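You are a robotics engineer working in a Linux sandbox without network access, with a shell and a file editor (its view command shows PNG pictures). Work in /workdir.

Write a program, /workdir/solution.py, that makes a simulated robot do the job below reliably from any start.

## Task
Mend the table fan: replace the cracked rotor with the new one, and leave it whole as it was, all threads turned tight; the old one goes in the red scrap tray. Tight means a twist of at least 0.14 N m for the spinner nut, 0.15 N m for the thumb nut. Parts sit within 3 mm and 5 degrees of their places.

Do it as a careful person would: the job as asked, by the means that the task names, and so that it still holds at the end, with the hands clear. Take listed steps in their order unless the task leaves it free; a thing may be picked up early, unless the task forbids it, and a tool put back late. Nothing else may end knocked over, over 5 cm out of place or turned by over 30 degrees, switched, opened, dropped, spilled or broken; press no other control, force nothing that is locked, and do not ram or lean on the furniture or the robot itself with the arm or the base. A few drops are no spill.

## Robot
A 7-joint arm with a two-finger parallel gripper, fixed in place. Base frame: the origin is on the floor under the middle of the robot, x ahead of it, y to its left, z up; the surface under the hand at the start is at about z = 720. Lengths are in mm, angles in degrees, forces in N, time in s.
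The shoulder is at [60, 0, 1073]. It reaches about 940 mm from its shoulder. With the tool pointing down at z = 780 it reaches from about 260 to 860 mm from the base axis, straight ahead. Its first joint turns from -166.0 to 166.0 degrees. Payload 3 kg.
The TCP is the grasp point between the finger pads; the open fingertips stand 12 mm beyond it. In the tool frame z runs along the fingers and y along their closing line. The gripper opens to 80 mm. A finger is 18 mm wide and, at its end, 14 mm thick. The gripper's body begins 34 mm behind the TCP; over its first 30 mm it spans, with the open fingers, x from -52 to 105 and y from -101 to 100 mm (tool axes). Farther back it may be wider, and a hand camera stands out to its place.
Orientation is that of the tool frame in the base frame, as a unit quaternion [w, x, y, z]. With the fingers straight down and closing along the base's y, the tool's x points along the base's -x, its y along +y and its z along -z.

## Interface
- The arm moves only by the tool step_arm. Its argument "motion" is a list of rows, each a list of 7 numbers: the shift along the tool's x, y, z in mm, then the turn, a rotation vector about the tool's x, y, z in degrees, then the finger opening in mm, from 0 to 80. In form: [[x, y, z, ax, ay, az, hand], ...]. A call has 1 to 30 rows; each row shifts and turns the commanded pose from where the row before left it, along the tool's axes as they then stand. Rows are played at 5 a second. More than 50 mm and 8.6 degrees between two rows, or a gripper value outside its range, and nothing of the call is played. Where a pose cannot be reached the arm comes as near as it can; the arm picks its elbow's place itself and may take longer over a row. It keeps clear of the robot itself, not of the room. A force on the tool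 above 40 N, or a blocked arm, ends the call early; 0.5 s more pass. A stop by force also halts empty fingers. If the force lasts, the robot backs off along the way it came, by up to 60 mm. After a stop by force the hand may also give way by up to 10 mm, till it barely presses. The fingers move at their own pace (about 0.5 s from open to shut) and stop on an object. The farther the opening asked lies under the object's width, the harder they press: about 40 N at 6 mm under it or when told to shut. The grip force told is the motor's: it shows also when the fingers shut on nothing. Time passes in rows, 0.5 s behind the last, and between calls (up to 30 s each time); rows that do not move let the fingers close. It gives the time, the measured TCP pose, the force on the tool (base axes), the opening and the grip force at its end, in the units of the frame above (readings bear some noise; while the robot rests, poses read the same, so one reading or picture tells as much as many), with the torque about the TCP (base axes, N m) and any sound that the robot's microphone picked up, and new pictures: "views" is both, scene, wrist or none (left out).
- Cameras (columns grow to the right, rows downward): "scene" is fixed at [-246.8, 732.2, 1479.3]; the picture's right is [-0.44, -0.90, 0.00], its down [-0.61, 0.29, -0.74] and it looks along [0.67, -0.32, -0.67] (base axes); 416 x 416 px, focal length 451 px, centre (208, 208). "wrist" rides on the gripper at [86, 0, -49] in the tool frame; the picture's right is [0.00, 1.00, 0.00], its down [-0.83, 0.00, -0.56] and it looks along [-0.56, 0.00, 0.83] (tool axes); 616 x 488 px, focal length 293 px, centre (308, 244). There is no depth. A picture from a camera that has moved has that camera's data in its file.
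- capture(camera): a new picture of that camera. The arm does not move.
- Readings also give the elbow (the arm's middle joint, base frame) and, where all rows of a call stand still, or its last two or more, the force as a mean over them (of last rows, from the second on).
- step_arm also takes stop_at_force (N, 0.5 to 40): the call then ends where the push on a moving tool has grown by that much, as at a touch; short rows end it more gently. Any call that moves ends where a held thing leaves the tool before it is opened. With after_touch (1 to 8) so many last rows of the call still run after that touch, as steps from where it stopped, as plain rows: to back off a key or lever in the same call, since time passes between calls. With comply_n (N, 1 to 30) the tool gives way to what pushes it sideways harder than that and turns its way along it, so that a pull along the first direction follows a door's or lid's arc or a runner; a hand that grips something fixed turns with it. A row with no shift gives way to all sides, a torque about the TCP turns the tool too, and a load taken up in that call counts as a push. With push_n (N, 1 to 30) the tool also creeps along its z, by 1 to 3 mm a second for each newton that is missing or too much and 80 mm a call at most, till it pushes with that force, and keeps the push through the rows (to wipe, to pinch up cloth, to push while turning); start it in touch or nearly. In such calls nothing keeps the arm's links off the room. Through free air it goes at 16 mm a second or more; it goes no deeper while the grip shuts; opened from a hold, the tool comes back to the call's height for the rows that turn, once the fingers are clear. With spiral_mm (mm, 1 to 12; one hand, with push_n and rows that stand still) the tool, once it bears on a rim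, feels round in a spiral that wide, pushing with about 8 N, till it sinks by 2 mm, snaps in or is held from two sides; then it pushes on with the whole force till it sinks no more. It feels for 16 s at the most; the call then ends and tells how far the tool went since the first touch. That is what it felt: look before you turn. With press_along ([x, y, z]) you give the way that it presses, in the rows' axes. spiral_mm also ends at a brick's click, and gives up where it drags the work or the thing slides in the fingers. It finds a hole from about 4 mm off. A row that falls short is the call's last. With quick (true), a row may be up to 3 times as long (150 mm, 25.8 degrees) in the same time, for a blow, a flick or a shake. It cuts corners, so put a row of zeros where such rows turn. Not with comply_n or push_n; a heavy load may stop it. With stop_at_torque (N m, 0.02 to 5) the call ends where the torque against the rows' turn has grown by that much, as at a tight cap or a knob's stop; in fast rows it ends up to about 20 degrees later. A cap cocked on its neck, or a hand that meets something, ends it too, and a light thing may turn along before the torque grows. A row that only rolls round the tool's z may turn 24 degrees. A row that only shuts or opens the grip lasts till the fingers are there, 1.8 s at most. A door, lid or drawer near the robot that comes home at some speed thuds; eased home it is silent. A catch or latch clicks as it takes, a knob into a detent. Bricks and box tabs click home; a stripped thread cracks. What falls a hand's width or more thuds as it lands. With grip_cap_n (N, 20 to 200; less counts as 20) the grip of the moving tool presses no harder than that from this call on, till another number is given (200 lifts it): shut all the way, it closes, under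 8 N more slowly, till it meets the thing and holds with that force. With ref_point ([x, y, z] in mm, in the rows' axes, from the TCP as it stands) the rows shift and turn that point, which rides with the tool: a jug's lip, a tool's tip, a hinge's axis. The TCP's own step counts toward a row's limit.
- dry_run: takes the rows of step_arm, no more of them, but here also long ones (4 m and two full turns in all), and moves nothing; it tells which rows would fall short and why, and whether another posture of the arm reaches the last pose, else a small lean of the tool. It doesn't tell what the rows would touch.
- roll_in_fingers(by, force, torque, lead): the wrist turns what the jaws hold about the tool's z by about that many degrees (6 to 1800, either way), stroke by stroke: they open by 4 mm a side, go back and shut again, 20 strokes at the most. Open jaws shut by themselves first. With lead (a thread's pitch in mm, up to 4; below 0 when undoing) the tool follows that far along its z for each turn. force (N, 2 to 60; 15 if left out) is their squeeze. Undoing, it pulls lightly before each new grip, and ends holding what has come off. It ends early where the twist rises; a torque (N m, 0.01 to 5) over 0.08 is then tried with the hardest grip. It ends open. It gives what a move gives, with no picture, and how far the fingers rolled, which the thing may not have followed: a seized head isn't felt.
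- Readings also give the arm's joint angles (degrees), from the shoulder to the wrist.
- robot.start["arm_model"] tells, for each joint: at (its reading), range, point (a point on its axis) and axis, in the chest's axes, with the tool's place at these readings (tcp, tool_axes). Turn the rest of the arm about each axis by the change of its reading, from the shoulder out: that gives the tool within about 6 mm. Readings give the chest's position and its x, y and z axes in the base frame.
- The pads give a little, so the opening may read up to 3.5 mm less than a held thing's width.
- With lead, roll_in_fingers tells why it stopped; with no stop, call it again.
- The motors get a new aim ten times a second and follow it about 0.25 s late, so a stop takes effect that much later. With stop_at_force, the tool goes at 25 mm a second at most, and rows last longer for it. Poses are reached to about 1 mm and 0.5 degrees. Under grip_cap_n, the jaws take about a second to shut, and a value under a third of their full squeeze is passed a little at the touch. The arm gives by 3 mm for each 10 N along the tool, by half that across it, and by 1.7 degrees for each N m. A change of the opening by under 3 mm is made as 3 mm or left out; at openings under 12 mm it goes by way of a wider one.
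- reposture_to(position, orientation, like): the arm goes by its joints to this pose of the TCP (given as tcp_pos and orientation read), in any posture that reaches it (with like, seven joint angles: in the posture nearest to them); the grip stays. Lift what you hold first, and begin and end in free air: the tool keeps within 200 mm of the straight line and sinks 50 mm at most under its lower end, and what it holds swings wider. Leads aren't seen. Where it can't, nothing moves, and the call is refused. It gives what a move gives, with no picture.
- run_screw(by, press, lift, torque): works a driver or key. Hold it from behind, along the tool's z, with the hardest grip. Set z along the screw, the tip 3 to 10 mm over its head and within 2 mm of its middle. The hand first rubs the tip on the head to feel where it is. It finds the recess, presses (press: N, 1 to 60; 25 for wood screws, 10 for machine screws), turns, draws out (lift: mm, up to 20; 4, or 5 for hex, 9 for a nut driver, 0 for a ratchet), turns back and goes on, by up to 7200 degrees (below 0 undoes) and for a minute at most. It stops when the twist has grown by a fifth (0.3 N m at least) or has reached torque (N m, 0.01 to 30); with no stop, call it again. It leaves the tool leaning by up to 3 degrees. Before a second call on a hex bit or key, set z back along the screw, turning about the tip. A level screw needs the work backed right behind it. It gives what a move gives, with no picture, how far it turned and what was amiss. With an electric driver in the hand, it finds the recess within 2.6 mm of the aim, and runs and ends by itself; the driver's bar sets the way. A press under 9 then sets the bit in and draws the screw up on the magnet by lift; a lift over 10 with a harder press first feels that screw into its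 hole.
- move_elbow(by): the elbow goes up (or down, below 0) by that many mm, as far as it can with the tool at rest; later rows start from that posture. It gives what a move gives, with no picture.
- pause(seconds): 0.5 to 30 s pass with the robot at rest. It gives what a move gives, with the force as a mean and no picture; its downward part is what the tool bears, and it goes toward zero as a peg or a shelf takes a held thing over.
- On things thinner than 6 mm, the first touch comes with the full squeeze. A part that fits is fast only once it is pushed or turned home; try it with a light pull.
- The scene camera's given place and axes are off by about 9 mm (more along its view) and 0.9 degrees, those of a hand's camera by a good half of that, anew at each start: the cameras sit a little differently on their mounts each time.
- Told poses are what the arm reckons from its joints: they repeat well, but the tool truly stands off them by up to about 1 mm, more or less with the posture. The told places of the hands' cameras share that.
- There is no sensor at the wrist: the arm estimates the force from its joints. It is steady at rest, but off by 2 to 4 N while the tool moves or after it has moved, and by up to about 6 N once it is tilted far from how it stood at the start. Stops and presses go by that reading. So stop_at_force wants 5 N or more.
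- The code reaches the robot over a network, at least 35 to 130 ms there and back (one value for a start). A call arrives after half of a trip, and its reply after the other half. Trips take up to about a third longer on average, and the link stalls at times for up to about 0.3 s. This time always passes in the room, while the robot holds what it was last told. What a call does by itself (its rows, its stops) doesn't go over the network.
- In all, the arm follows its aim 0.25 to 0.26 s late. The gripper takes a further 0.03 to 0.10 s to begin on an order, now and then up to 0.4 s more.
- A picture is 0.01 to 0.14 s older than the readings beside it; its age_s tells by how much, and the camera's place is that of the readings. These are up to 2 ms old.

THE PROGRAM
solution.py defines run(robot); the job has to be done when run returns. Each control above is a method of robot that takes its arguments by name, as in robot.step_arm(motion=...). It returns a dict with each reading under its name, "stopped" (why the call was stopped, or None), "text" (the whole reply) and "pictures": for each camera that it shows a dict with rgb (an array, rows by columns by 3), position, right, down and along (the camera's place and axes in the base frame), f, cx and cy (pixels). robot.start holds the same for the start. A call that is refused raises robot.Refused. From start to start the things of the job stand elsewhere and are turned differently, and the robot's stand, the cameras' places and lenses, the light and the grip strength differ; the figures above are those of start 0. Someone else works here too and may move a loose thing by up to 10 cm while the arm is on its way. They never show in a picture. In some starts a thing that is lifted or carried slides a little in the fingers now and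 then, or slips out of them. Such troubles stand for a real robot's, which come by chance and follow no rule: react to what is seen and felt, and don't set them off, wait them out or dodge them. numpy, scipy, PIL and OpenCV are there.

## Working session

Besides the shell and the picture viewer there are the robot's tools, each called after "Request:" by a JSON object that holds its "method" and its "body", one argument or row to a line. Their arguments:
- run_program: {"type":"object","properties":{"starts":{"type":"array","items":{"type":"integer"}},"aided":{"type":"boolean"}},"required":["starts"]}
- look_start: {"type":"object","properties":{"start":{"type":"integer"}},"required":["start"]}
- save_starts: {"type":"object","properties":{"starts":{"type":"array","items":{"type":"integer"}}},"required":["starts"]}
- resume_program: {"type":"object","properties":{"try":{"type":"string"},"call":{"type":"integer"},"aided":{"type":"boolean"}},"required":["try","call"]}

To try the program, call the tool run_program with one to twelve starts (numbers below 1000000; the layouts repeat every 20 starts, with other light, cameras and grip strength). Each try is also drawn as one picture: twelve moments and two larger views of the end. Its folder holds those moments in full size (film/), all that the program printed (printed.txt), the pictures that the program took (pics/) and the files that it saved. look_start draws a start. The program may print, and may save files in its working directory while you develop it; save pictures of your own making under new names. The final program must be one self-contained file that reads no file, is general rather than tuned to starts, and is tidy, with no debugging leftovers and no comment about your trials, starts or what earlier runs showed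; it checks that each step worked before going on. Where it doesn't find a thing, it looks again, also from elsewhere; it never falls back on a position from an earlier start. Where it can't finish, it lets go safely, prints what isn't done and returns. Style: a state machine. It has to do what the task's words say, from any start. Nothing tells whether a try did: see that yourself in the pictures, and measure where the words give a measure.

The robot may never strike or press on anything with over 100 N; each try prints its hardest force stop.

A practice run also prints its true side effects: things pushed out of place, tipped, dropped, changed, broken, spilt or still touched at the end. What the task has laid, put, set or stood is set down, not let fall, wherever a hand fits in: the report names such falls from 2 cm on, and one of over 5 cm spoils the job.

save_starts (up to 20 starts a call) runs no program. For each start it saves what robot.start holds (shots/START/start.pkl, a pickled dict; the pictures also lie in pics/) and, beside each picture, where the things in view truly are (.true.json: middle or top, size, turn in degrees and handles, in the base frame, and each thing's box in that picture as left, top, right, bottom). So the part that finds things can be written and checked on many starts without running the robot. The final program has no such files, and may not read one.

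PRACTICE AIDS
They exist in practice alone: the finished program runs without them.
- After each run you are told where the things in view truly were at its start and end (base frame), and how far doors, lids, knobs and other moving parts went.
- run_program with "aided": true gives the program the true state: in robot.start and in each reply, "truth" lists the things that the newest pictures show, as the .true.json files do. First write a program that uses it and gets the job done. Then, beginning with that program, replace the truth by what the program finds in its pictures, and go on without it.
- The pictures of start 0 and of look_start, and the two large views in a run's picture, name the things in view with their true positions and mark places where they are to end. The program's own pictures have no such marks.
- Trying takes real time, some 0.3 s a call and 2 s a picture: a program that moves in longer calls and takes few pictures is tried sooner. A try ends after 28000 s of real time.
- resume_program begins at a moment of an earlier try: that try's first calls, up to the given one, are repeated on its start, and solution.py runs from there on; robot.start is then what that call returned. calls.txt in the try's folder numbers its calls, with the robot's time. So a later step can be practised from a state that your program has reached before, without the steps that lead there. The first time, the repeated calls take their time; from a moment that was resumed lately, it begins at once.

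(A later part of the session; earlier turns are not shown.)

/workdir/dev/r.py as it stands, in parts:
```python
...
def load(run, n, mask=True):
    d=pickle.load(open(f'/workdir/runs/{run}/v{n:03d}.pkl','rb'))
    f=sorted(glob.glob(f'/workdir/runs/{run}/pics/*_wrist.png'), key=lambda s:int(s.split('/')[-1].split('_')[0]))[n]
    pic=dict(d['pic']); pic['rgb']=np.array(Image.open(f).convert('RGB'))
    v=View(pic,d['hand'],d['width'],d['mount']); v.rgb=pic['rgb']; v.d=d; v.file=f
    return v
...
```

```bash
cd /workdir; sed -n 330,560p src/a_base.py; cat src/c_table.py
```

```text
SPINNER_LOOK = Look(spinner_outline, disc_blot(15), "dark", 9, 30)
GRILLE_LOOK = Look(grille_outline, grille_blot, "white", 4, 112)
HOUSING_LOOK = Look(housing_outline, housing_blot, "teal", 0, 112)
NEW_ROTOR_LOOK = Look(rotor_outline("white"), rotor_blot, "white", 14, 102, 72)
OLD_ROTOR_LOOK = Look(rotor_outline("yellow"), rotor_blot, "yellow", 14, 102, 72)
TRAY_LOOK = Look(tray_outline, tray_blot, "red", 28, 170, 90)


# -------------------------------------------------------------------- vision

FINGER_HULL = np.array([[-10, -1, -11], [-10, 16, -11], [10, -1, -11], [10, -1, 9],
                        [-10, -1, 9], [10, 24, 34], [-11, 44, 34], [-11, 18, 8]], float)
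PALM_HULL = np.array([[x, y, 34] for x in (-22, 52) for y in (-100, 100)], float)


class View:
    """A wrist picture, with the hand's pose and the camera's corrected place."""

    def __init__(self, picture, hand, opening, mount):
        self.hand, self.opening = hand, opening
        self.image = cv2.GaussianBlur(picture["rgb"].astype(np.float32), (0, 0), 0.7)
        self.focal = picture["f"]
        self.centre = np.array([picture["cx"], picture["cy"]]) - 0.5
        self.told_eye = np.array(picture["position"], float)
        self.told_axes = np.array([picture["right"], picture["down"], picture["along"]], float).T
        self.cues = {}
        self.remount(mount)
        self.mask_fingers()

    def remount(self, mount):
        self.eye = self.told_eye + self.told_axes @ mount[:3]
        self.axes = self.told_axes @ cv2.Rodrigues(np.radians(mount[3:]))[0]

    def mask_fingers(self):
        self.clear = np.zeros(self.image.shape[:2], np.uint8)
        self.clear[3:-3, 3:-3] = 1
        self.mask(self.hand, PALM_HULL)
        for way in (1, -1):
            self.mask(self.hand, (FINGER_HULL + [0, self.opening / 2, 0]) * [1, way, 1])

    def mask(self, pose, hull):
        """Leave out what lies behind a convex body."""
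        corners = np.round(self.project(points_of(pose, hull))).astype(np.int32)
        cv2.fillConvexPoly(self.clear, cv2.convexHull(corners), 0)

    def project(self, points):
        p = (points - self.eye) @ self.axes
        return p[..., :2] / np.maximum(p[..., 2:], 1e-3) * self.focal + self.centre

    def shows(self, pixels):
        index = np.clip(np.round(pixels), 0, np.array(self.clear.shape[::-1]) - 1).astype(int)
        return self.clear[index[..., 1], index[..., 0]] > 0

    def cue(self, name):
        if name not in self.cues:
            self.cues[name] = self.image @ np.array(CUES[name], np.float32)
        return self.cues[name]

    def from_above(self, xs, ys, z):
        """Log colours on a level grid (rows along y), and where they are seen."""
        x, y = np.meshgrid(xs, ys)
        pixels = np.clip(self.project(np.dstack([x, y, np.full_like(x, z)])), -9, 9999).astype(np.float32)
        colours = cv2.remap(self.image, pixels[..., 0], pixels[..., 1], cv2.INTER_LINEAR)
        return np.log(colours + 8), self.shows(pixels)


class Edges:
    """The picture's edges next to an outline, sought up to reach pixels to each side."""

    def __init__(self, view, outline, pose, reach, behind_fingers=False):
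        self.view, self.scale = view, max(reach / 4, 0.5)
        axes = axes_of(pose)
        steps = np.arange(-reach - 1, reach + 1.01, 0.5)
        found = []
        for points, tangents, cue in outline((view.eye - pose[:3]) @ axes):
            world = pose[:3] + points @ axes.T
            at = view.project(world)
            along = unit(view.project(world + 0.1 * tangents @ axes.T) - at)
            seen = view.shows(at) | behind_fingers
            at, across = at[seen], np.c_[-along[:, 1], along[:, 0]][seen]
            probes = at[:, None] + across[:, None] * steps[:, None]
            values = map_coordinates(view.cue(cue), [probes[..., 1], probes[..., 0]], order=1, mode="nearest")
            fall = values[:, :-2] - values[:, 2:]
            before, here, after = fall[:, :-2], fall[:, 1:-1], fall[:, 2:]
            peak = (here >= before) & (here > after) & (view.shows(probes[:, 2:-2]) | behind_fingers)
            merit = peak * np.sqrt(np.maximum(here, 0)) * (1 - 0.4 * (steps[2:-2] / reach) ** 2)
            best = np.arange(len(at)), merit.argmax(1)
            bend = np.minimum(before[best] - 2 * here[best] + after[best], -1e-6)
            shift = steps[2:-2][best[1]] + np.clip(0.25 * (before[best] - after[best]) / bend, -0.5, 0.5)
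            weight = (merit[best] > 0) * np.clip((here[best] - 2) / 8, 0, 1)
            found.append((points[seen], at + across * shift[:, None], across, weight))
        self.points, self.pixels, self.across, self.weight = (np.concatenate(c) for c in zip(*found))

    def misses(self, pose):
        return ((self.view.project(points_of(pose, self.points)) - self.pixels) * self.across).sum(1)

    def costs(self, pose):
        """Robust residuals. Neighbouring points err alike, so all count as a dozen."""
        miss = self.misses(pose) / self.scale
        return np.sign(miss) * np.sqrt(self.weight * np.log1p(miss ** 2) * 12 / max(len(miss), 12))

    def support(self, pose):
        """The share of the outline in view that lies on an edge."""
        return np.sum((self.weight > 0.3) & (abs(self.misses(pose)) < 1.5)) / max(len(self.weight), 20)


def support(view, outline, pose):
    return Edges(view, outline, pose, 2).support(pose)


def fit(view, outline, guess, spread, frame=ORIGIN, reaches=(8, 4, 2)):
    """Pose (in frame) that lays the outline on the picture's edges, and its support.

    spread tells how far each number may be off the guess; 0 holds it.
    """
    spread = np.array(spread, float)
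    free = spread > 0
    pose = guess.copy()

    def costs(values):
        pose[free] = values
        return np.r_[edges.costs(compose(frame, pose)), (values - guess[free]) / spread[free]]

    for reach in reaches:
        edges = Edges(view, outline, compose(frame, pose), reach)
        pose[free] = least_squares(costs, pose[free], max_nfev=12).x
    return pose, edges.support(compose(frame, pose))


def best(fits):
    return max(fits, key=lambda pose_and_support: pose_and_support[1])


def triangulate(views, outline, guess):
    """The pose of a thing that stood still while it was seen from several heights."""
    def costs(place):
        pose = np.r_[place, guess[3:]]
        return np.concatenate([edges.costs(pose) for edges in sights] + [(place - guess[:3]) / [3, 3, 1]])

    sights = [Edges(view, outline, guess, 3) for view in views]
    return np.r_[least_squares(costs, guess[:3]).x, guess[3:]]


def blot_cue(colours, name):
    red, green, blue = np.moveaxis(colours, -1, 0)
    return {"white": lambda: colours.min(-1), "dark": lambda: -colours.max(-1),
            "teal": lambda: green - red, "red": lambda: red - green,
            "yellow": lambda: 2 * green - red / 2 - blue}[name]()


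def scan(view, look, near, z, span):
    """Rough poses, best first, for a thing standing at height z within span of a place."""
    step = 2.0 if look.size < 150 else 4.0
    inner, outer = int(look.size / step), int((span + look.size) / step)
    offsets = np.arange(-outer, outer + 1) * step
    colours, seen = view.from_above(near[0] + offsets, near[1] + offsets, z + look.level)
    if not seen.any():
        return []
    values, seen = (blot_cue(colours, look.cue) * seen).astype(np.float32), seen.astype(np.float32)
    x, y = np.meshgrid(*[np.arange(-inner, inner + 1) * step] * 2)
    yaws = np.arange(0.0, look.period or 1, 6.0)
    scores = []
    for yaw in yaws:
        blot = look.blot(np.hypot(x, y), heading([x, y]) - yaw)
        means, cover = [], 1.0
        for side in (np.maximum(blot, 0), np.maximum(-blot, 0)):
            side = (side / side.sum()).astype(np.float32)
            share = cv2.matchTemplate(seen, side, cv2.TM_CCORR)
            means.append(cv2.matchTemplate(values, side, cv2.TM_CCORR) / np.maximum(share, 1e-3))
            cover = np.minimum(cover, share)
        scores.append((means[0] - means[1]) * np.clip(2.5 * cover - 0.5, 0, 1))
    score, best_yaw = np.max(scores, 0), yaws[np.argmax(scores, 0)]
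    poses = []
    for _ in range(10 if look.size < 50 else 4):
        row, col = np.unravel_index(score.argmax(), score.shape)
        if score[row, col] < 0.08:
            break
        poses.append(upright(near[:2] + offsets[[col + inner, row + inner]], z, best_yaw[row, col]))
        cv2.circle(score, (int(col), int(row)), 8, 0, -1)
    return poses


def best_turn(view, outline, pose, turns):
    poses = [pose + [0, 0, 0, 0, 0, angle] for angle in turns]
    return max(poses, key=lambda p: support(view, outline, p))


def refine(view, look, rough, loose=1.0, studs=eyelet_outline):
    """Exact pose from a rough one. loose widens the play in height and tilt."""
    spread = (10, 10, 0.7 * loose, 0.25 * loose, 0.25 * loose, 4 if look.period else 0)
    if look is GRILLE_LOOK:
        rough, _ = fit(view, grille_rim, rough, spread, reaches=(14, 8, 4))
        rough = best_turn(view, grille_outline, rough, np.arange(0, 15, 1.0))
        pose, share = fit(view, grille_outline, rough, spread[:5] + (2,), reaches=(4, 3, 2))
        return best_turn(view, studs, pose, np.arange(0, 120, 15)), share
    if look is HOUSING_LOOK:
        rough, _ = fit(view, housing_outline, rough, spread, reaches=(12, 6))
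        rough = best_turn(view, lug_outline, rough, np.arange(0, 120, 1.0))
        spread = spread[:5] + (2,)
    return fit(view, look.outline, rough, spread, reaches=(12, 6, 3, 2))


def find(view, look, near, z, span, least=0.6, **options):
    """Poses of the things of this look that stand upright at height z, best first."""
    fits = [refine(view, look, rough, **options) for rough in scan(view, look, near, z, span)]
    return [pose for pose, share in sorted(fits, key=lambda f: -f[1]) if share > least]


def calibrate(views, grilles):
    """The camera's offset on its mount and the fan's pose, from the grille's fitted poses."""
    marks = 100 * radial(np.arange(4) * 90.0)
    sights = [(points_of(pose, marks) - view.eye) @ view.axes for view, pose in zip(views, grilles)]
    pads = []

    def costs(values):
        mount, fan = values[:6], values[6:]
        parts = [mount / [5, 5, 5, 1, 1, 1], fan[3:5] / 0.15, [(fan[2] - TABLE_Z - RIM_HEIGHT) / 2]]
        for view, sight in zip(views, sights):
            view.remount(mount)
            parts.append((view.eye + sight @ view.axes.T - points_of(fan, marks)).ravel() / 0.35)
        return np.concatenate(parts + [0.6 * edges.costs(edges.view.hand) for edges in pads])

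    values = least_squares(costs, np.r_[ORIGIN, grilles[0]]).x
    for reach in (8, 3) if len(views) > 2 else ():
        costs(values)
        pads = [Edges(view, pad_outline(view.opening), view.hand, reach, True) for view in views]
        values = least_squares(costs, values).x
    error = 0.35 * np.std(costs(values)[9:9 + marks.size * len(views)])
    for view in views:
        view.mask_fingers()
    return values[:6], values[6:], error


# --------------------------------------------------------------------- table

CELL = 5.0
GRID = np.arange(-900.0, 901.0, CELL)
CELLS = np.dstack(np.meshgrid(GRID, GRID)) + SHOULDER
HAND_PRINT = np.array([[x, y, 0] for x in (-52, 0, 52) for y in (-101, -50, 0, 50, 101)]
                      + [[-105, y, 0] for y in (-50, 0, 50)], float)
FINGER_PRINT = np.array([[x, y, 0] for x in (-10, 10) for y in (-45, 45)], float)


def distance_to(mask):
    return CELL * cv2.distanceTransform((~mask).astype(np.uint8), cv2.DIST_L2, 5)


def without_specks(mask, size):
    return cv2.morphologyEx(mask.astype(np.uint8), cv2.MORPH_OPEN, np.ones((size, size), np.uint8)) > 0


def to_tray(tray):
    inside = abs((CELLS - tray[:2]) @ turn(tray[5])[:2, :2])
    return np.linalg.norm(np.maximum(inside - TRAY_SIDE / 2, 0), axis=-1)


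def bare_table(views, fan):
    """Cells that some view shows from above as smooth and coloured like the table round the fan."""
    z = fan[2] - RIM_HEIGHT
    shades, smooth = [], []
    for view in views:
        colours, seen = view.from_above(*(SHOULDER[:, None] + GRID), z)
        shades.append(colours @ np.array([[1, -1, 0], [0, 1, -1], [0.03, 0.04, 0.03]]).T)
        rough = cv2.morphologyEx(colours.mean(-1), cv2.MORPH_GRADIENT, np.ones((3, 3), np.uint8))
        smooth.append(seen & (rough < 0.1) & (apart(CELLS, view.eye) < 1.4 * (view.eye[2] - z)))
    shades, smooth = np.array(shades), np.array(smooth)
    round_fan = abs(apart(CELLS, fan) - 165) < 25
    like = np.linalg.norm(shades - np.median(shades[smooth & round_fan], 0), axis=-1) < 0.12
    bare = np.any([without_specks(patch, 3) for patch in like & smooth], 0)
    _, labels = cv2.connectedComponents(without_specks(bare, 5).astype(np.uint8), connectivity=4)
    return (labels > 0) & (np.bincount(labels.ravel())[labels] > 400)


def least_under(distances, pose, points):
    cells = (points_of(pose, points)[:, :2] - CELLS[0, 0]) / CELL
    return map_coordinates(distances, cells.T[::-1], order=1, mode="nearest").min()


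class Table:
    """A map of the table's top, as distances to its edge and to the things on it."""

    def __init__(self, views, fan, tray, rotor):
        bare = bare_table(views, fan)
        top = np.zeros(bare.shape, np.uint8)
        cv2.fillConvexPoly(top, cv2.convexHull(cv2.findNonZero(bare.astype(np.uint8))), 1)
        known = (apart(CELLS, fan) < FAN_RADIUS + 40) | (apart(CELLS, rotor) < 120) | (to_tray(tray) < 45)
        self.to_edge = distance_to(top == 0)
        self.to_unknown = distance_to(without_specks((self.to_edge > 20) & ~bare & ~known, 7))
        self.mark(fan, tray, [])

    def mark(self, fan, tray, discs):
        """Note where the known things stand now. What is unknown counts as tall."""
        self.to_fan = apart(CELLS, fan) - FAN_RADIUS
        self.to_tall = np.minimum(self.to_unknown, self.to_fan)
        self.to_any = np.min([self.to_tall, to_tray(tray)]
                             + [apart(CELLS, place) - radius for place, radius in discs], 0)

    def spot(self, radius):
        """A place near the fan and the robot, with room for a part of this radius and the hand."""
        reach = apart(CELLS, SHOULDER)
        room = np.min([self.to_tall - 85, self.to_any - max(radius, 40), self.to_edge - 35 - radius / 5,
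                       EASY_REACH + 10 - reach, reach - 320], 0)
        if room.max() < -10:
            raise Trouble("there is no room on the table")
        merit = (40 * np.minimum(room, 12) + 10 * np.minimum(room, 30) + 3 * np.minimum(self.to_tall, 150)
                 - self.to_fan - reach / 2)
        return CELLS[np.unravel_index(merit.argmax(), merit.shape)]

    def hand_yaw(self, place, liked, low_print=FINGER_PRINT):
        """A yaw near the liked one that keeps the hand off tall things and low_print off all."""
        def merit(yaw):
            hand = upright(place, 0, yaw)
            gap = min(least_under(self.to_tall, hand, HAND_PRINT), least_under(self.to_any, hand, low_print))
            return min(gap, 25) - abs(yaw - liked) / 20

        middle = mid_roll(place)
        return max([np.clip(liked, middle - 120, middle + 120), *(middle + np.arange(-120, 121, 10))], key=merit)
```

```bash
cd /workdir; n=$(grep -n "^  #64 " runs/011_start102/log.txt | head -1 | cut -d: -f1); sed -n "$((n-12)),$((n+12))p" runs/011_start102/log.txt | cut -c1-200; sed -n 62,66p runs/011_start102/calls.txt | cut -c1-400; echo; awk '/^PUT_ON/{b=""} {b=b"\n"$0} /rn\/m/{print b; exit}' runs/011_start113/log.txt | cut -c1-170; for s in 101 102 107 108 109 110 111 112 113 114 117 118; do awk '/^[A-Z_]+ #/{st=$1" "$4} st ~ /SET_DOWN/ && /rf/ && /STOP/{printf("%s %s;", substr(st,10,2), $6)}' runs/011_start$s/log.txt; echo; done
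```

```text
  #58 158s 1r [409.1 507.3 930.2  -0.1   0.0 164.8] F [ 0.1  0.8 -0.5] Tz0.02 w20.7 ff41.2  
  #59 159s LOOK23 [409.0 507.7 930.0  -0.0  -0.1 164.8] F [-0.2  0.9 -0.3] Tz0.02 w20.7 ff41.3  
      fit best nut [ -0.3   0.3 -16.6   0.0  -0.1  -0.2] 0.88
      fit best nut [ -0.2   0.3 -16.6   0.0  -0.1  -0.2] 0.88
CHOOSE #59 rt778 thumb nut HAND > TABLE
SET_DOWN #59 rt778 thumb nut HAND > TABLE
  #60 161s 4r [269.8 545.3 931.1  -0.2   0.1 164.6] F [-0.6  0.6  0.2] Tz0.07 w20.7 ff40.8  
  #61 162s 4r [270.1 546.0 791.7  -0.0  -0.2 164.7] F [-0.5  0.8  0.4] Tz0.06 w20.5 ff40.7  
  #62 163s LOOK24 [270.2 545.9 792.0  -0.0  -0.2 164.7] F [-0.4  0.6  0.1] Tz0.05 w20.5 ff40.7  
      fit best nut [ -0.3   0.3 -16.6   0.0  -0.1  -0.2] 0.93
      fit best nut [ -0.3   0.3 -16.7   0.0  -0.1  -0.2] 0.93
  #63 166s 10rf [270.0 544.8 744.1  -0.0  -0.2 165.2] F [ 0.1 -0.5  0.1] Tz0.06 w20.5 ff41.0  
  #64 168s 9rf [269.4 546.2 737.3  -0.1  -0.2 164.7] F [-0.8  0.4  1.6] Tz0.01 w20.7 ff41.1  STOP stopped in row 7: the force on the tool passed its limit at 40 N (the readi
  #65 168s LOOK25 [269.4 546.1 737.3  -0.1  -0.2 164.7] F [-0.6  0.8  0.6] Tz0.01 w20.7 ff41.2  
      fit best nut [ -0.3   0.4 -16.4   0.0  -0.1  -0.2] 0.72
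      fit best nut [ -0.3   0.4 -16.4   0.0  -0.1  -0.2] 0.72
  #66 169s 1r [269.4 546.1 737.2  -0.1  -0.2 164.7] F [0.6 0.8 0.3] Tz0.07 w34.7 ff0.0  
  #67 170s 2r [268.7 545.5 810.5  -0.0  -0.2 164.7] F [0.5 0.7 0.2] Tz0.07 w34.7 ff0.0  
  #68 171s LOOK26 [269.2 545.7 810.4  -0.1  -0.2 164.7] F [ 1.2  0.0 -0.5] Tz0.07 w34.7 ff0.0  
      fit follow nut [269.1 546.2 720.0   0.0   0.0 164.5] 1.00
CHOOSE #68 rt860 thumb nut TABLE > TABLE
UNSCREW #68 rt860 thumb nut FAN > TABLE
  #69 172s 3r [270.0 544.4 923.7  -0.0  -0.2 164.6] F [-0.2  0.0 -0.4] Tz0.01 w34.7 ff0.0  
  #70 175s 11r [547.1 368.3 923.9  -0.1  -0.1  82.6] F [0.3 0.6 1.3] Tz-0.01 w28.7 ff0.0  
  #71 176s LOOK27 [547.1 368.4 923.5  -0.2  -0.2  82.7] F [-0.1 -0.2  1.1] Tz0.02 w28.7 ff0.0  
62 162.9 s step_arm
63 165.7 s step_arm
64 167.6 s step_arm
65 168.3 s step_arm
66 169.2 s step_arm


PUT_ON #554 rt4842 thumb nut HAND > FAN
  #555 1142s 7r [495.6 448.4 929.3  -0.3  -0.3  92.3] F [-0.3 -0.3 -1.1] Tz-0.03 w20.8 ff37.4  
  #556 1142s LOOK196 [495.7 448.7 929.4  -0.3  -0.2  92.3] F [-0.1  0.8  0.2] Tz0.05 w20.8 ff37.0  
      fit best nut [ -0.5  -0.0 -15.1   0.4  -0.3  -0.4] 1.00
      fit best nut [ -0.5  -0.0 -15.1   0.4  -0.3  -0.4] 1.00
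      fit follow_fan grille [412.6 368.3 854.9   0.0  -0.0  44.2] 0.94
      fit find_stud stud [-0.6  0.1  0.0  0.0  0.0  0.0] 1.00
  #557 1145s 8rf [494.6 447.7 889.9  -0.2  -0.7  92.1] F [0.0 0.6 0.1] Tz0.06 w20.8 ff36.8  
  #558 1146s LOOK197 [494.4 447.5 889.4  -0.2  -0.7  92.1] F [-0.1  0.2  0.2] Tz0.03 w20.8 ff36.9  
      fit best nut [ -0.6  -0.0 -15.3   0.4  -0.3  -0.4] 1.00
      fit best nut [ -0.6  -0.0 -15.3   0.4  -0.3  -0.4] 1.00
  #559 1146s 1rf [494.1 448.3 889.2  -0.2  -0.7  92.1] F [ 0.6  0.5 -0.6] Tz0.05 w20.8 ff36.8  
  #560 1147s LOOK198 [494.1 448.2 889.2  -0.2  -0.7  92.1] F [ 0.7  0.5 -0.6] Tz0.06 w20.8 ff37.3  
      fit best nut [ -0.5   0.1 -14.6   0.4  -0.3  -0.4] 1.00
      fit best nut [ -0.5   0.1 -14.7   0.4  -0.3  -0.4] 1.00
  #561 1149s 8rf [494.4 448.4 883.4  -0.2  -0.2  92.1] F [-0.9  0.1 -0.6] Tz0.09 w20.8 ff37.0  STOP stopped in row 6: the force on the tool changed by as much as was aske
  #562 1150s LOOK199 [494.4 448.4 883.4  -0.2  -0.2  92.1] F [-0.8 -0.1 -0.8] Tz0.08 w20.8 ff37.1  
      fit best nut [ -0.6   0.1 -15.0   0.4  -0.3  -0.4] 1.00
      fit best nut [ -0.6   0.1 -15.0   0.4  -0.3  -0.4] 1.00
  #563 1152s 4rf [493.8 447.5 881.9  -0.4  -0.1  92.1] F [ 0.9  2.1 -2.7] Tz0.16 w20.8 ff36.6  STOP stopped in row 4: the force on the tool changed by as much as was aske
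  #564 1152s LOOK200 [493.8 447.9 882.7  -0.2  -0.2  92.1] F [ 0.2  0.8 -0.6] Tz0.12 w20.8 ff37.1  
      fit best nut [ -0.7   0.0 -15.8   0.4  -0.3  -0.4] 1.00
      fit best nut [ -0.6   0.0 -15.8   0.4  -0.3  -0.4] 1.00
  #565 1156s 2rn/m [493.5 447.0 882.0   0.2  -0.5  92.1] F [-0.4  0.6 -0.2] Tz0.19 w20.8 ff37.1  STOP stopped in row 2: it sank and bears again, or is held from two sides
th 736.8;th 736.4;th 736.4;gr 757.9;sp 736.8;cr 761.7;
th 737.3;th 736.2;th 730.7;gr 757.6;sp 736.3;cr 762.8;
th 495.5;th 738.2;th 736.7;gr 758.9;sp 736.6;cr 763.1;
th 736.3;th 666.0;th 736.0;gr 757.2;sp 737.1;cr 762.7;
th 736.5;th 736.5;th 737.1;gr 758.2;sp 736.4;cr 762.0;
th 736.4;th 736.4;th 737.4;gr 758.4;sp 736.7;cr 762.3;
th 736.3;th 737.4;th 736.5;gr 759.0;sp 736.9;cr 762.9;
th 736.2;th 736.6;th 736.5;gr 761.0;sp 737.0;cr 762.7;
th 736.8;th 736.7;th 736.6;gr 757.8;sp 736.4;cr 761.8;
th 736.5;th 736.6;th 736.7;gr 757.8;sp 736.4;cr 761.3;
th 736.0;th 736.2;th 736.4;gr 762.8;sp 736.6;cr 761.3;
th 735.5;th 736.1;th 736.1;gr 758.3;sp 515.1;cr 765.3;
```

```bash
cd /workdir; ls runs | sed 's/_start.*//' | uniq -c | tr '\n' ';'; echo; for f in runs/*/log.txt; do awk -v f=$f '/^[A-Z_]+ #/{st=$0} /held thing left/{print f, "|", st, "|", prev; print "      ", substr($0,1,200)} /^  #/{prev=substr($0,1,60)}' $f; done
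```

```text
      1 002;      1 003;      1 004;      1 005;      3 006;      6 007;     12 008;      6 009;     12 010;     12 011;
runs/011_start102/log.txt | PICK_UP #457 rt4326 thumb nut TABLE > FAN |   #466 976s LOOK167 [395.0 681.2 736.6  -0.1  -0.1  28.7] F 
         #467 978s 5r [396.4 681.0 929.1  -0.1  -0.1  28.7] F [-0.7  1.3  1.0] Tz0.16 w0.0 ff31.7  STOP stopped in row 5: the held thing left the tool; the commanded pose is now t heard: thud
runs/011_start110/log.txt | PICK_UP #238 rt2575 cracked rotor FAN > TRAY |   #246 600s 4rf [375.7 407.0 850.4  -0.1  -0.1  97.4] F [ 2.
         #247 601s 11rf [375.4 405.8 862.6  -0.2  -0.0  97.4] F [ 2.3 -0.9 -1.5] Tz-0.14 w7.2 ff40.0  STOP stopped in row 4: the held thing left the tool; the commanded pose is now t
runs/011_start111/log.txt | PICK_UP #262 rt2608 new rotor TABLE > FAN |   #271 619s LOOK97 [122.8 523.5 760.1  -0.1   0.2  45.0] F [
         #272 621s 5r [122.6 523.5 937.2  -0.1   0.1  45.0] F [0.7 1.3 1.8] Tz0.03 w0.0 ff25.4  STOP stopped in row 5: the held thing left the tool; the commanded pose is now t
```

```bash
cd /workdir; grep -H '^!!' runs/00[6-9]*/log.txt runs/010*/log.txt | cut -c1-150; grep -H . runs/00[6-9]*/printed.txt runs/010*/printed.txt | grep -v 'new rotor and is closed' | cut -c1-160 | head -40; ls runs/008_start*/ | head -20
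```

```text
runs/009_start1/log.txt:!! unscrew: Trouble the spinner nut is not seen on its thread
runs/009_start1/log.txt:!! unscrew: Trouble the spinner nut is not seen on its thread
runs/009_start1/log.txt:!! unscrew: Trouble the spinner nut is not seen on its thread
runs/009_start1/log.txt:!! put_on: FanLost the fan is not seen where it was
runs/009_start1/log.txt:!! put_on: FanLost the fan is not seen where it was
runs/009_start1/log.txt:!! put_on: FanLost the fan is not seen where it was
runs/009_start1/log.txt:!! put_on: FanLost the fan is not seen where it was
runs/009_start1/log.txt:!! put_on: FanLost the fan is not seen where it was
runs/009_start1/log.txt:!! put_on: FanLost the fan is not seen where it was
runs/009_start1/log.txt:!! put_on: FanLost the fan is not seen where it was
runs/009_start1/log.txt:!! put_on: FanLost the fan is not seen where it was
runs/009_start1/log.txt:!! put_on: FanLost the fan is not seen where it was
runs/009_start13/log.txt:!! unscrew: Trouble the spinner nut is not seen on its thread
runs/009_start13/log.txt:!! unscrew: Trouble the spinner nut is not seen on its thread
runs/009_start13/log.txt:!! tighten: Trouble the spinner nut does not come tight
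runs/009_start13/log.txt:!! tighten: Trouble the spinner nut does not come tight
runs/009_start13/log.txt:!! tighten: Trouble the spinner nut does not come tight
runs/009_start13/log.txt:!! tighten: Trouble the spinner nut does not come tight
runs/009_start13/log.txt:!! tighten: Trouble the spinner nut does not come tight
runs/009_start13/log.txt:!! tighten: Trouble the spinner nut does not come tight
runs/009_start13/log.txt:!! tighten: Trouble the spinner nut does not come tight
runs/009_start13/log.txt:!! tighten: Trouble the spinner nut does not come tight
runs/009_start13/log.txt:!! tighten: Trouble the spinner nut does not come tight
runs/009_start16/log.txt:!! set_down: Trouble a thing is not seen anywhere near its place
runs/009_start16/log.txt:!! set_down: Trouble a thing is not seen anywhere near its place
runs/009_start16/log.txt:!! set_down: Trouble a thing is not seen anywhere near its place
runs/009_start16/log.txt:!! set_down: Trouble a thing is not seen anywhere near its place
runs/009_start16/log.txt:!! set_down: Trouble a thing is not seen anywhere near its place
runs/009_start16/log.txt:!! set_down: Trouble a thing is not seen anywhere near its place
runs/009_start16/log.txt:!! set_down: Trouble a thing is not seen anywhere near its place
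runs/009_start16/log.txt:!! set_down: Trouble a thing is not seen anywhere near its place
runs/009_start16/log.txt:!! set_down: Trouble a thing is not seen anywhere near its place
runs/009_start2/log.txt:!! unscrew: Trouble the thumb nut is not seen on its thread
runs/009_start2/log.txt:!! unscrew: Trouble the thumb nut is not seen on its thread
runs/009_start2/log.txt:!! tighten: Trouble the spinner nut does not come tight
runs/009_start2/log.txt:!! tighten: Trouble the spinner nut does not come tight
runs/009_start2/log.txt:!! tighten: Trouble the spinner nut does not come tight
runs/009_start2/log.txt:!! tighten: Trouble the spinner nut does not come tight
runs/009_start2/log.txt:!! tighten: Trouble the spinner nut does not come tight
runs/009_start2/log.txt:!! tighten: Trouble the spinner nut does not come tight
runs/009_start2/log.txt:!! tighten: Trouble the spinner nut does not come tight
runs/009_start2/log.txt:!! tighten: Trouble the spinner nut does not come tight
runs/009_start2/log.txt:!! tighten: Trouble the spinner nut does not come tight
runs/009_start7/log.txt:!! put_on: FanLost the fan is not seen where it was
runs/009_start7/log.txt:!! find_fan: Trouble a thing is not seen anywhere near its place
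runs/009_start7/log.txt:!! put_on: FanLost the fan is not seen where it was
runs/009_start7/log.txt:!! find_fan: Trouble a thing is not seen anywhere near its place
runs/009_start7/log.txt:!! put_on: FanLost the fan is not seen where it was
runs/009_start7/log.txt:!! find_fan: Trouble a thing is not seen anywhere near its place
runs/009_start7/log.txt:!! put_on: FanLost the fan is not seen where it was
runs/009_start7/log.txt:!! find_fan: Trouble a thing is not seen anywhere near its place
runs/009_start7/log.txt:!! put_on: FanLost the fan is not seen where it was
runs/009_start9/log.txt:!! set_down: Trouble the tray has moved
runs/009_start9/log.txt:!! set_down: Trouble the tray has moved
runs/009_start9/log.txt:!! set_down: Trouble the tray has moved
runs/009_start9/log.txt:!! tighten: Trouble the spinner nut does not come tight
runs/009_start9/log.txt:!! tighten: Trouble the spinner nut does not come tight
runs/009_start9/log.txt:!! tighten: Trouble the spinner nut does not come tight
runs/009_start9/log.txt:!! tighten: Trouble the spinner nut does not come tight
runs/009_start9/log.txt:!! tighten: Trouble the spinner nut does not come tight
runs/009_start9/log.txt:!! tighten: Trouble the spinner nut does not come tight
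runs/009_start9/log.txt:!! tighten: Trouble the spinner nut does not come tight
runs/009_start9/log.txt:!! tighten: Trouble the spinner nut does not come tight
runs/009_start9/log.txt:!! tighten: Trouble the spinner nut does not come tight
runs/010_start10/log.txt:!! screw_on: Trouble the thumb nut is not seen on its thread
runs/010_start10/log.txt:!! pick_up: Trouble the thumb nut is not seen where it was
runs/010_start10/log.txt:!! pick_up: Trouble the arm did not get there (None)
runs/010_start10/log.txt:!! pick_up: Trouble the thumb nut is not seen where it was
runs/010_start11/log.txt:!! pick_up: Trouble the new rotor is not seen where it was
runs/010_start11/log.txt:!! put_on: Trouble the grille is not in its seat
runs/010_start11/log.txt:!! pick_up: Trouble the fan is not seen where it was
runs/010_start11/log.txt:!! find_fan: Trouble a thing is not seen anywhere near its place
runs/010_start11/log.txt:!! find_fan: Trouble a thing is not seen anywhere near its place
runs/010_start18/log.txt:!! unscrew: Trouble the fan is not seen where it was
runs/010_start18/log.txt:!! unscrew: Trouble the fan is not seen where it was
runs/010_start18/log.txt:!! unscrew: Trouble the fan is not seen where it was
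runs/010_start18/log.txt:!! unscrew: Trouble the fan is not seen where it was
runs/010_start19/log.txt:!! pick_up: Trouble the spinner nut does not come off
runs/010_start4/log.txt:!! unscrew: Trouble the spinner nut is not seen on its thread
runs/010_start4/log.txt:!! unscrew: Trouble the spinner nut is not seen on its thread
runs/010_start5/log.txt:!! pick_up: Trouble the grille is not seen where it was
runs/010_start8/log.txt:!! put_on: Trouble the grille does not go down
runs/010_start8/log.txt:!! screw_on: Trouble the fan is not seen where it was
runs/010_start8/log.txt:!! screw_on: Trouble the fingers met something beside the thumb nut
runs/010_start8/log.txt:!! screw_on: Trouble the thumb nut is not seen on its thread
runs/010_start8/log.txt:!! pick_up: Trouble the thumb nut is not seen where it was
runs/006_start1/printed.txt:down rt19 t8.1 p[233.0, 400.5, 881.0] F[-0.9, 0.3, 0.6] Tz0.06 w29.4 ff0.0 j-129  [233.0, 401.0, 867.0] y-45.0 t0
runs/006_start1/printed.txt:grip rt26 t9.1 p[232.9, 400.6, 881.1] F[-1.6, 1.4, 0.6] Tz0.07 w20.9 ff37.4 j-129  
runs/006_start1/printed.txt:tight rt37 t10.4 p[232.9, 400.6, 881.2] F[0.0, -0.4, -0.1] Tz0.15 w20.9 ff36.8 j-118 stopped in row 2: the torque grew by the amount
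runs/006_start1/printed.txt:tight rt47 t11.4 p[233.1, 400.6, 881.3] F[-0.2, 0.8, -0.2] Tz-0.04 w20.5 ff37.3 j-112 stopped in row 2: the torque grew by the amoun
runs/006_start1/printed.txt:tight rt54 t12.3 p[233.0, 400.6, 881.3] F[0.8, 0.1, 0.8] Tz-0.06 w20.2 ff36.8 j-111 stopped in row 2: the torque grew by the amount 
runs/006_start1/printed.txt:tight rt62 t13.2 p[232.9, 400.6, 881.3] F[0.8, 0.7, 0.1] Tz-0.01 w20.5 ff36.9 j-109 stopped in row 2: the torque grew by the amount 
runs/006_start1/printed.txt:tight rt70 t14.2 p[233.0, 400.6, 881.3] F[1.2, 0.0, -0.5] Tz0.0 w20.5 ff37.3 j-107 stopped in row 2: the torque grew by the amount a
runs/006_start1/printed.txt:tight rt77 t15.1 p[232.7, 400.6, 881.3] F[-0.2, -0.7, -1.1] Tz-0.21 w20.5 ff37.4 j-106 stopped in row 2: the torque grew by the amou
runs/006_start1/printed.txt:open rt82 t16.0 p[232.7, 400.6, 881.4] F[-0.2, -0.8, -1.0] Tz-0.1 w29.4 ff0.1 j-106  
runs/006_start1/printed.txt:force rt108 t19.1 p[230.2, 401.2, 881.5] F[-5.6, 2.9, 0.1] Tz0.26 w21.6 ff37.1 j-165  [233.0, 404.0, 867.0] y-76.0 t0
runs/006_start1/printed.txt:: [[1.0, 0.0, 0.0001], [0.0, 1.0, -0.0001], [-0.0001, 0.0001, 1.0]]
runs/006_start1/printed.txt:force rt116 t20.1 p[230.6, 401.9, 881.3] F[-5.8, 2.6, 0.1] Tz0.05 w20.5 ff36.7 j-153  [233.0, 404.0, 867.0] y-75.0 t0
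runs/006_start1/printed.txt:: [[1.0, 0.0, 0.0002], [0.0, 1.0, -0.0001], [-0.0002, 0.0001, 1.0]]
runs/006_start1/printed.txt:force rt126 t21.1 p[230.3, 402.4, 881.5] F[-6.5, 6.0, -0.8] Tz0.39 w21.2 ff37.0 j-142  [233.0, 404.0, 867.0] y-76.0 t0
runs/006_start1/printed.txt:: [[1.0, 0.0, 0.0002], [0.0, 1.0, -0.0002], [-0.0002, 0.0002, 1.0]]
runs/006_start1/printed.txt:force rt135 t22.2 p[231.3, 402.6, 881.7] F[-5.4, 4.9, -0.7] Tz0.41 w21.9 ff36.5 j-129  [233.0, 403.0, 867.0] y-76.0 t0
runs/006_start1/printed.txt:: [[1.0, 0.0, 0.0], [0.0, 1.0, -0.0002], [0.0, 0.0002, 1.0]]
runs/006_start1/printed.txt:force rt143 t23.2 p[231.8, 402.1, 881.8] F[-2.5, 5.5, -0.2] Tz0.07 w21.4 ff36.4 j-117  [232.0, 402.0, 867.0] y-75.0 t0
runs/006_start1/printed.txt:: [[1.0, 0.0, 0.0001], [0.0, 1.0, -0.0001], [-0.0001, 0.0001, 1.0]]
runs/006_start1/printed.txt:open rt150 t24.6 p[231.7, 402.1, 881.8] F[0.9, 0.3, -0.2] Tz-0.02 w29.2 ff0.0 j-117  [232.0, 402.0, 867.0] y-75.0 t0
runs/006_start13/printed.txt:quick 25.8 rt7 t3.5 p[303.1, 400.4, 959.8] F[0.9, 2.1, 0.4] Tz-0.03 w29.3 ff0.1 j-116  
runs/006_start13/printed.txt:quick 25.8 rt12 t5.1 p[304.0, 400.7, 959.9] F[-1.9, 2.2, 0.4] Tz-0.08 w29.3 ff0.0 j13  
runs/006_start13/printed.txt:30 row 1 steps farther than a row can; nothing moved
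runs/006_start13/printed.txt:30 row 1 steps farther than a row can; nothing moved
runs/006_start13/printed.txt:36 row 1 steps farther than a row can; nothing moved
runs/006_start13/printed.txt:36 row 1 steps farther than a row can; nothing moved
runs/006_start13/printed.txt:48 row 1 steps farther than a row can; nothing moved
runs/006_start13/printed.txt:48 row 1 steps farther than a row can; nothing moved
runs/006_start13/printed.txt:72 row 1 steps farther than a row can; nothing moved
runs/006_start13/printed.txt:72 row 1 steps farther than a row can; nothing moved
runs/006_start13/printed.txt:plain rt19 t7.6 p[303.5, 400.6, 959.6] F[-1.0, 1.3, -0.4] Tz0.03 w29.3 ff0.1 j-131  
runs/006_start13/printed.txt:plain rt23 t9.4 p[303.6, 400.5, 959.7] F[0.0, 1.6, -0.3] Tz-0.13 w29.3 ff0.0 j14  
runs/006_start13/printed.txt:down rt29 t11.7 p[303.4, 400.2, 883.3] F[-1.1, 0.6, 0.1] Tz0.13 w29.3 ff0.1 j16  [304.0, 401.0, 867.0] y-45.0 t0
runs/006_start13/printed.txt:rif rt386 t60.6 p[302.7, 399.9, 885.3] F[-1.1, 1.6, 0.1] Tz-0.03 w34.9 ff0.2 j-161  [303.0, 401.0, 869.0] y-45.0 t0
runs/006_start13/printed.txt:: [[1.0, 0.0, 0.0], [0.0, 1.0, 0.0], [0.0, 0.0, 1.0]]
runs/006_start13/printed.txt:fingers rolled: -720.0
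runs/006_start13/printed.txt:strokes: 5
runs/006_start13/printed.txt:rif rt673 t108.1 p[302.9, 400.5, 885.0] F[-1.3, 1.1, -0.4] Tz0.1 w34.6 ff0.1 j8 the twist at the wrist rose to the torque asked for
runs/006_start13/printed.txt:: [[1.0, 0.0, 0.0], [0.0, 1.0, 0.0], [0.0, 0.0, 1.0]]
runs/006_start13/printed.txt:fingers rolled: 740.0
runs/008_start0/:
calls.txt
film
film.png
log.txt
pics
printed.txt
solution.py
survey.pkl

runs/008_start1/:
calls.txt
film
film.png
log.txt
pics
printed.txt
solution.py
survey.pkl
```

```bash
cd /workdir; for r in 009_start1 009_start13 010_start4 010_start19 009_start2; do echo -n "$r: "; awk '/^[A-Z_]+ #/{ if(st!="" && w!="") printf("%s[%s] ", st, w); st=substr($1,1,3); if($1!="UNSCREW") st=""; w=""} /= rise_on/{w=w" "$3} /^!!/{w=w" !!"} END{print ""}' runs/$r/log.txt; done; python3 - <<'E'
import pickle,glob
d=pickle.load(open(glob.glob('/workdir/shots/*/start.pkl')[0],'rb'))
m=d['arm_model']; print([j['range'] for j in m['joints']] if 'joints' in m else m)
E
for s in 101 102 107 108 109 110; do echo -n "$s: "; awk '/^[A-Z_]+ #/{ if(st!="" && w!="") printf("%s[%s] ", st, w); st=substr($1,1,3); if($1!="UNSCREW"||$4!="thumb") st=""; w=""} /= rise_on/{w=w" "$3} END{print ""}' runs/011_start$s/log.txt; done
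```

```text
009_start1: UNS[ 0.27 0.98 1.74 2.38 3.25 3.88 4.65 5.38 6.11 6.21] UNS[ 0.48 0.93 1.58 2.30 3.11 3.82 4.52 5.30 6.02 6.21] UNS[ 0.22 1.08 1.83 2.64 3.30 4.07 4.75 5.42 6.13 6.35] UNS[ 0.24 0.94 1.67 !!] UNS[ 2.54 !!] UNS[ 3.14 !!] UNS[ 3.95 5.05 5.81 6.73 7.39 7.37] 
009_start13: UNS[ 0.20 0.96 1.72 2.46 3.11 3.85 4.67 5.44 6.00 6.21] UNS[ 0.57 1.06 1.51 2.52 3.16 3.92 4.76 5.47 6.09 6.32] UNS[ 0.16 0.95 1.68 2.55 3.28 3.89 4.72 5.06 5.83 6.24] UNS[ 0.02 0.71 1.49 !!] UNS[ 2.50 !!] UNS[ 3.17 3.92 4.72 5.53 6.31 7.21 7.14] 
010_start4: UNS[ 0.26 1.08 1.70 2.47 3.26 3.98 4.75 5.54 6.26 6.33] UNS[ 0.40 1.11 1.74 2.48 3.16 3.87 4.61 5.31 6.02 6.24] UNS[ 0.26 1.17 1.92 2.69 3.49 4.19 4.93 5.64 6.30 6.21] UNS[ -0.11 0.84 1.55 2.33 3.13 !!] UNS[ 3.88 !!] UNS[ 4.70 5.60 6.44 7.21 7.22] 
010_start19: UNS[ 0.30 1.05 1.87 2.56 3.31 4.09 4.84 5.54 6.15 6.15] UNS[ 0.48 1.22 1.76 2.38 3.27 4.02 4.80 5.58 6.18 6.41] UNS[ 0.43 1.24 1.93 2.72 3.50 4.21 4.93 5.73 6.24 6.30] UNS[ 0.15 1.02 1.83 2.74 3.42 4.19 5.03 5.94 6.71 7.48] UNS[ 7.34 7.46 7.56] 
009_start2: UNS[ 0.11 0.84 1.58 2.29 3.04 3.77 4.59 5.28 5.84 5.79] UNS[ 0.50 0.85 1.65 2.48 3.00 3.84 4.44 5.11 5.86 6.16] UNS[ 0.27 1.04 1.82 2.62 3.32 4.02 4.78 5.47 !!] UNS[ 5.68 !!] UNS[ 5.49 6.15 5.90] UNS[ 0.10 0.77 1.55 2.40 3.19 4.01 4.80 5.62 6.47 7.23 7.17] 
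{'at': [59.72, -21.81, 32.8, 136.44, 13.12, 62.79, 84.55], 'range': [[-164.0, 164.0], [-99.0, 99.0], [-164.0, 164.0], [6.0, 174.0], [-164.0, 164.0], [-33.0, 179.0], [-209.0, 119.0]], 'point': [[60.0, 0.0, 0.0], [60.0, 0.0, 0.0], [0.8, -101.4, 293.4], [-5.3, -23.3, 319.1], [12.1, 355.0, 214.9], [12.1, 355.0, 214.9], [20.4, 442.6, 107.9]], 'axis': [[0.0, 0.0, 1.0], [-0.8635, 0.5043, 0.0], [-0.1874, -0.3209, 0.9284], [-0.9795, -0.0104, -0.2013], [0.0846, 0.8852, -0.4575], [-0.9954, 0.0954, 0.0005], [-0.0006, -0.0003, -1.0]], 'slides': [False, False, False, False, False, False, False], 'tcp': [20.4, 442.6, 7.9], 'tool_axes': [[-1.0, 0.0004, 0.0006], [0.0004, 1.0, -0.0003], [-0.0006, -0.0003, -1.0]]}
101: UNS[ -0.05 0.75 1.50 2.23 3.06 3.80 4.61 5.34 6.10 6.20] UNS[ 0.28 1.12 1.86 2.65 3.34 4.11 4.81 5.50 6.29 6.30] UNS[ 0.07 0.87 1.71 2.46 3.22 3.99 4.79 5.38 6.04 6.34] 
102: UNS[ 0.10 0.95 1.63 2.45 3.14 3.93 4.63 5.44 6.11 6.03] UNS[ 0.42 1.17 1.82 2.64 3.25 4.24 5.04 5.60 6.62 6.32] UNS[ -0.02 0.87 1.60 2.42 3.17 3.87 4.56 5.26 5.96 5.92] 
107: UNS[ -0.02 0.67 1.47 2.22 2.98 3.71 4.54 5.17 5.74 5.72] UNS[ 0.30 0.99 1.65 2.38 3.31 3.96 4.76 5.43 6.27 6.32] UNS[ 0.12 0.95 1.58 2.36 3.17 3.83 4.50 5.26 6.07 6.15] 
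108: UNS[ 0.08 0.83 1.61 2.32 3.03 3.83 4.63 5.32 6.00 6.05] UNS[ 0.07 1.13 1.79 2.74 3.42 4.17 4.92 5.67 6.05 6.52 6.33] UNS[ 0.08 1.01 1.86 2.51 3.40 4.04 4.81 5.45 5.98 6.21] 
109: UNS[ -0.08 0.74 1.43 2.28 2.91 3.68 4.40 5.18 5.57 5.75] UNS[ 0.38 0.96 1.72 2.51 3.21 3.88 4.51 5.39 6.07 6.26] UNS[ 0.04 0.75 1.40 2.12 2.89 3.42 4.15 4.98 5.69 5.68] 
110: UNS[ -0.01 0.59 1.41 2.20 2.88 3.59 4.42 5.11 5.89 5.60] UNS[ 0.30 1.02 1.75 2.48 3.16 3.95 4.58 5.34 6.00 6.05] UNS[ -0.00 0.63 1.25 2.03 2.74 3.45 4.26 4.95 5.61 5.67] 
```

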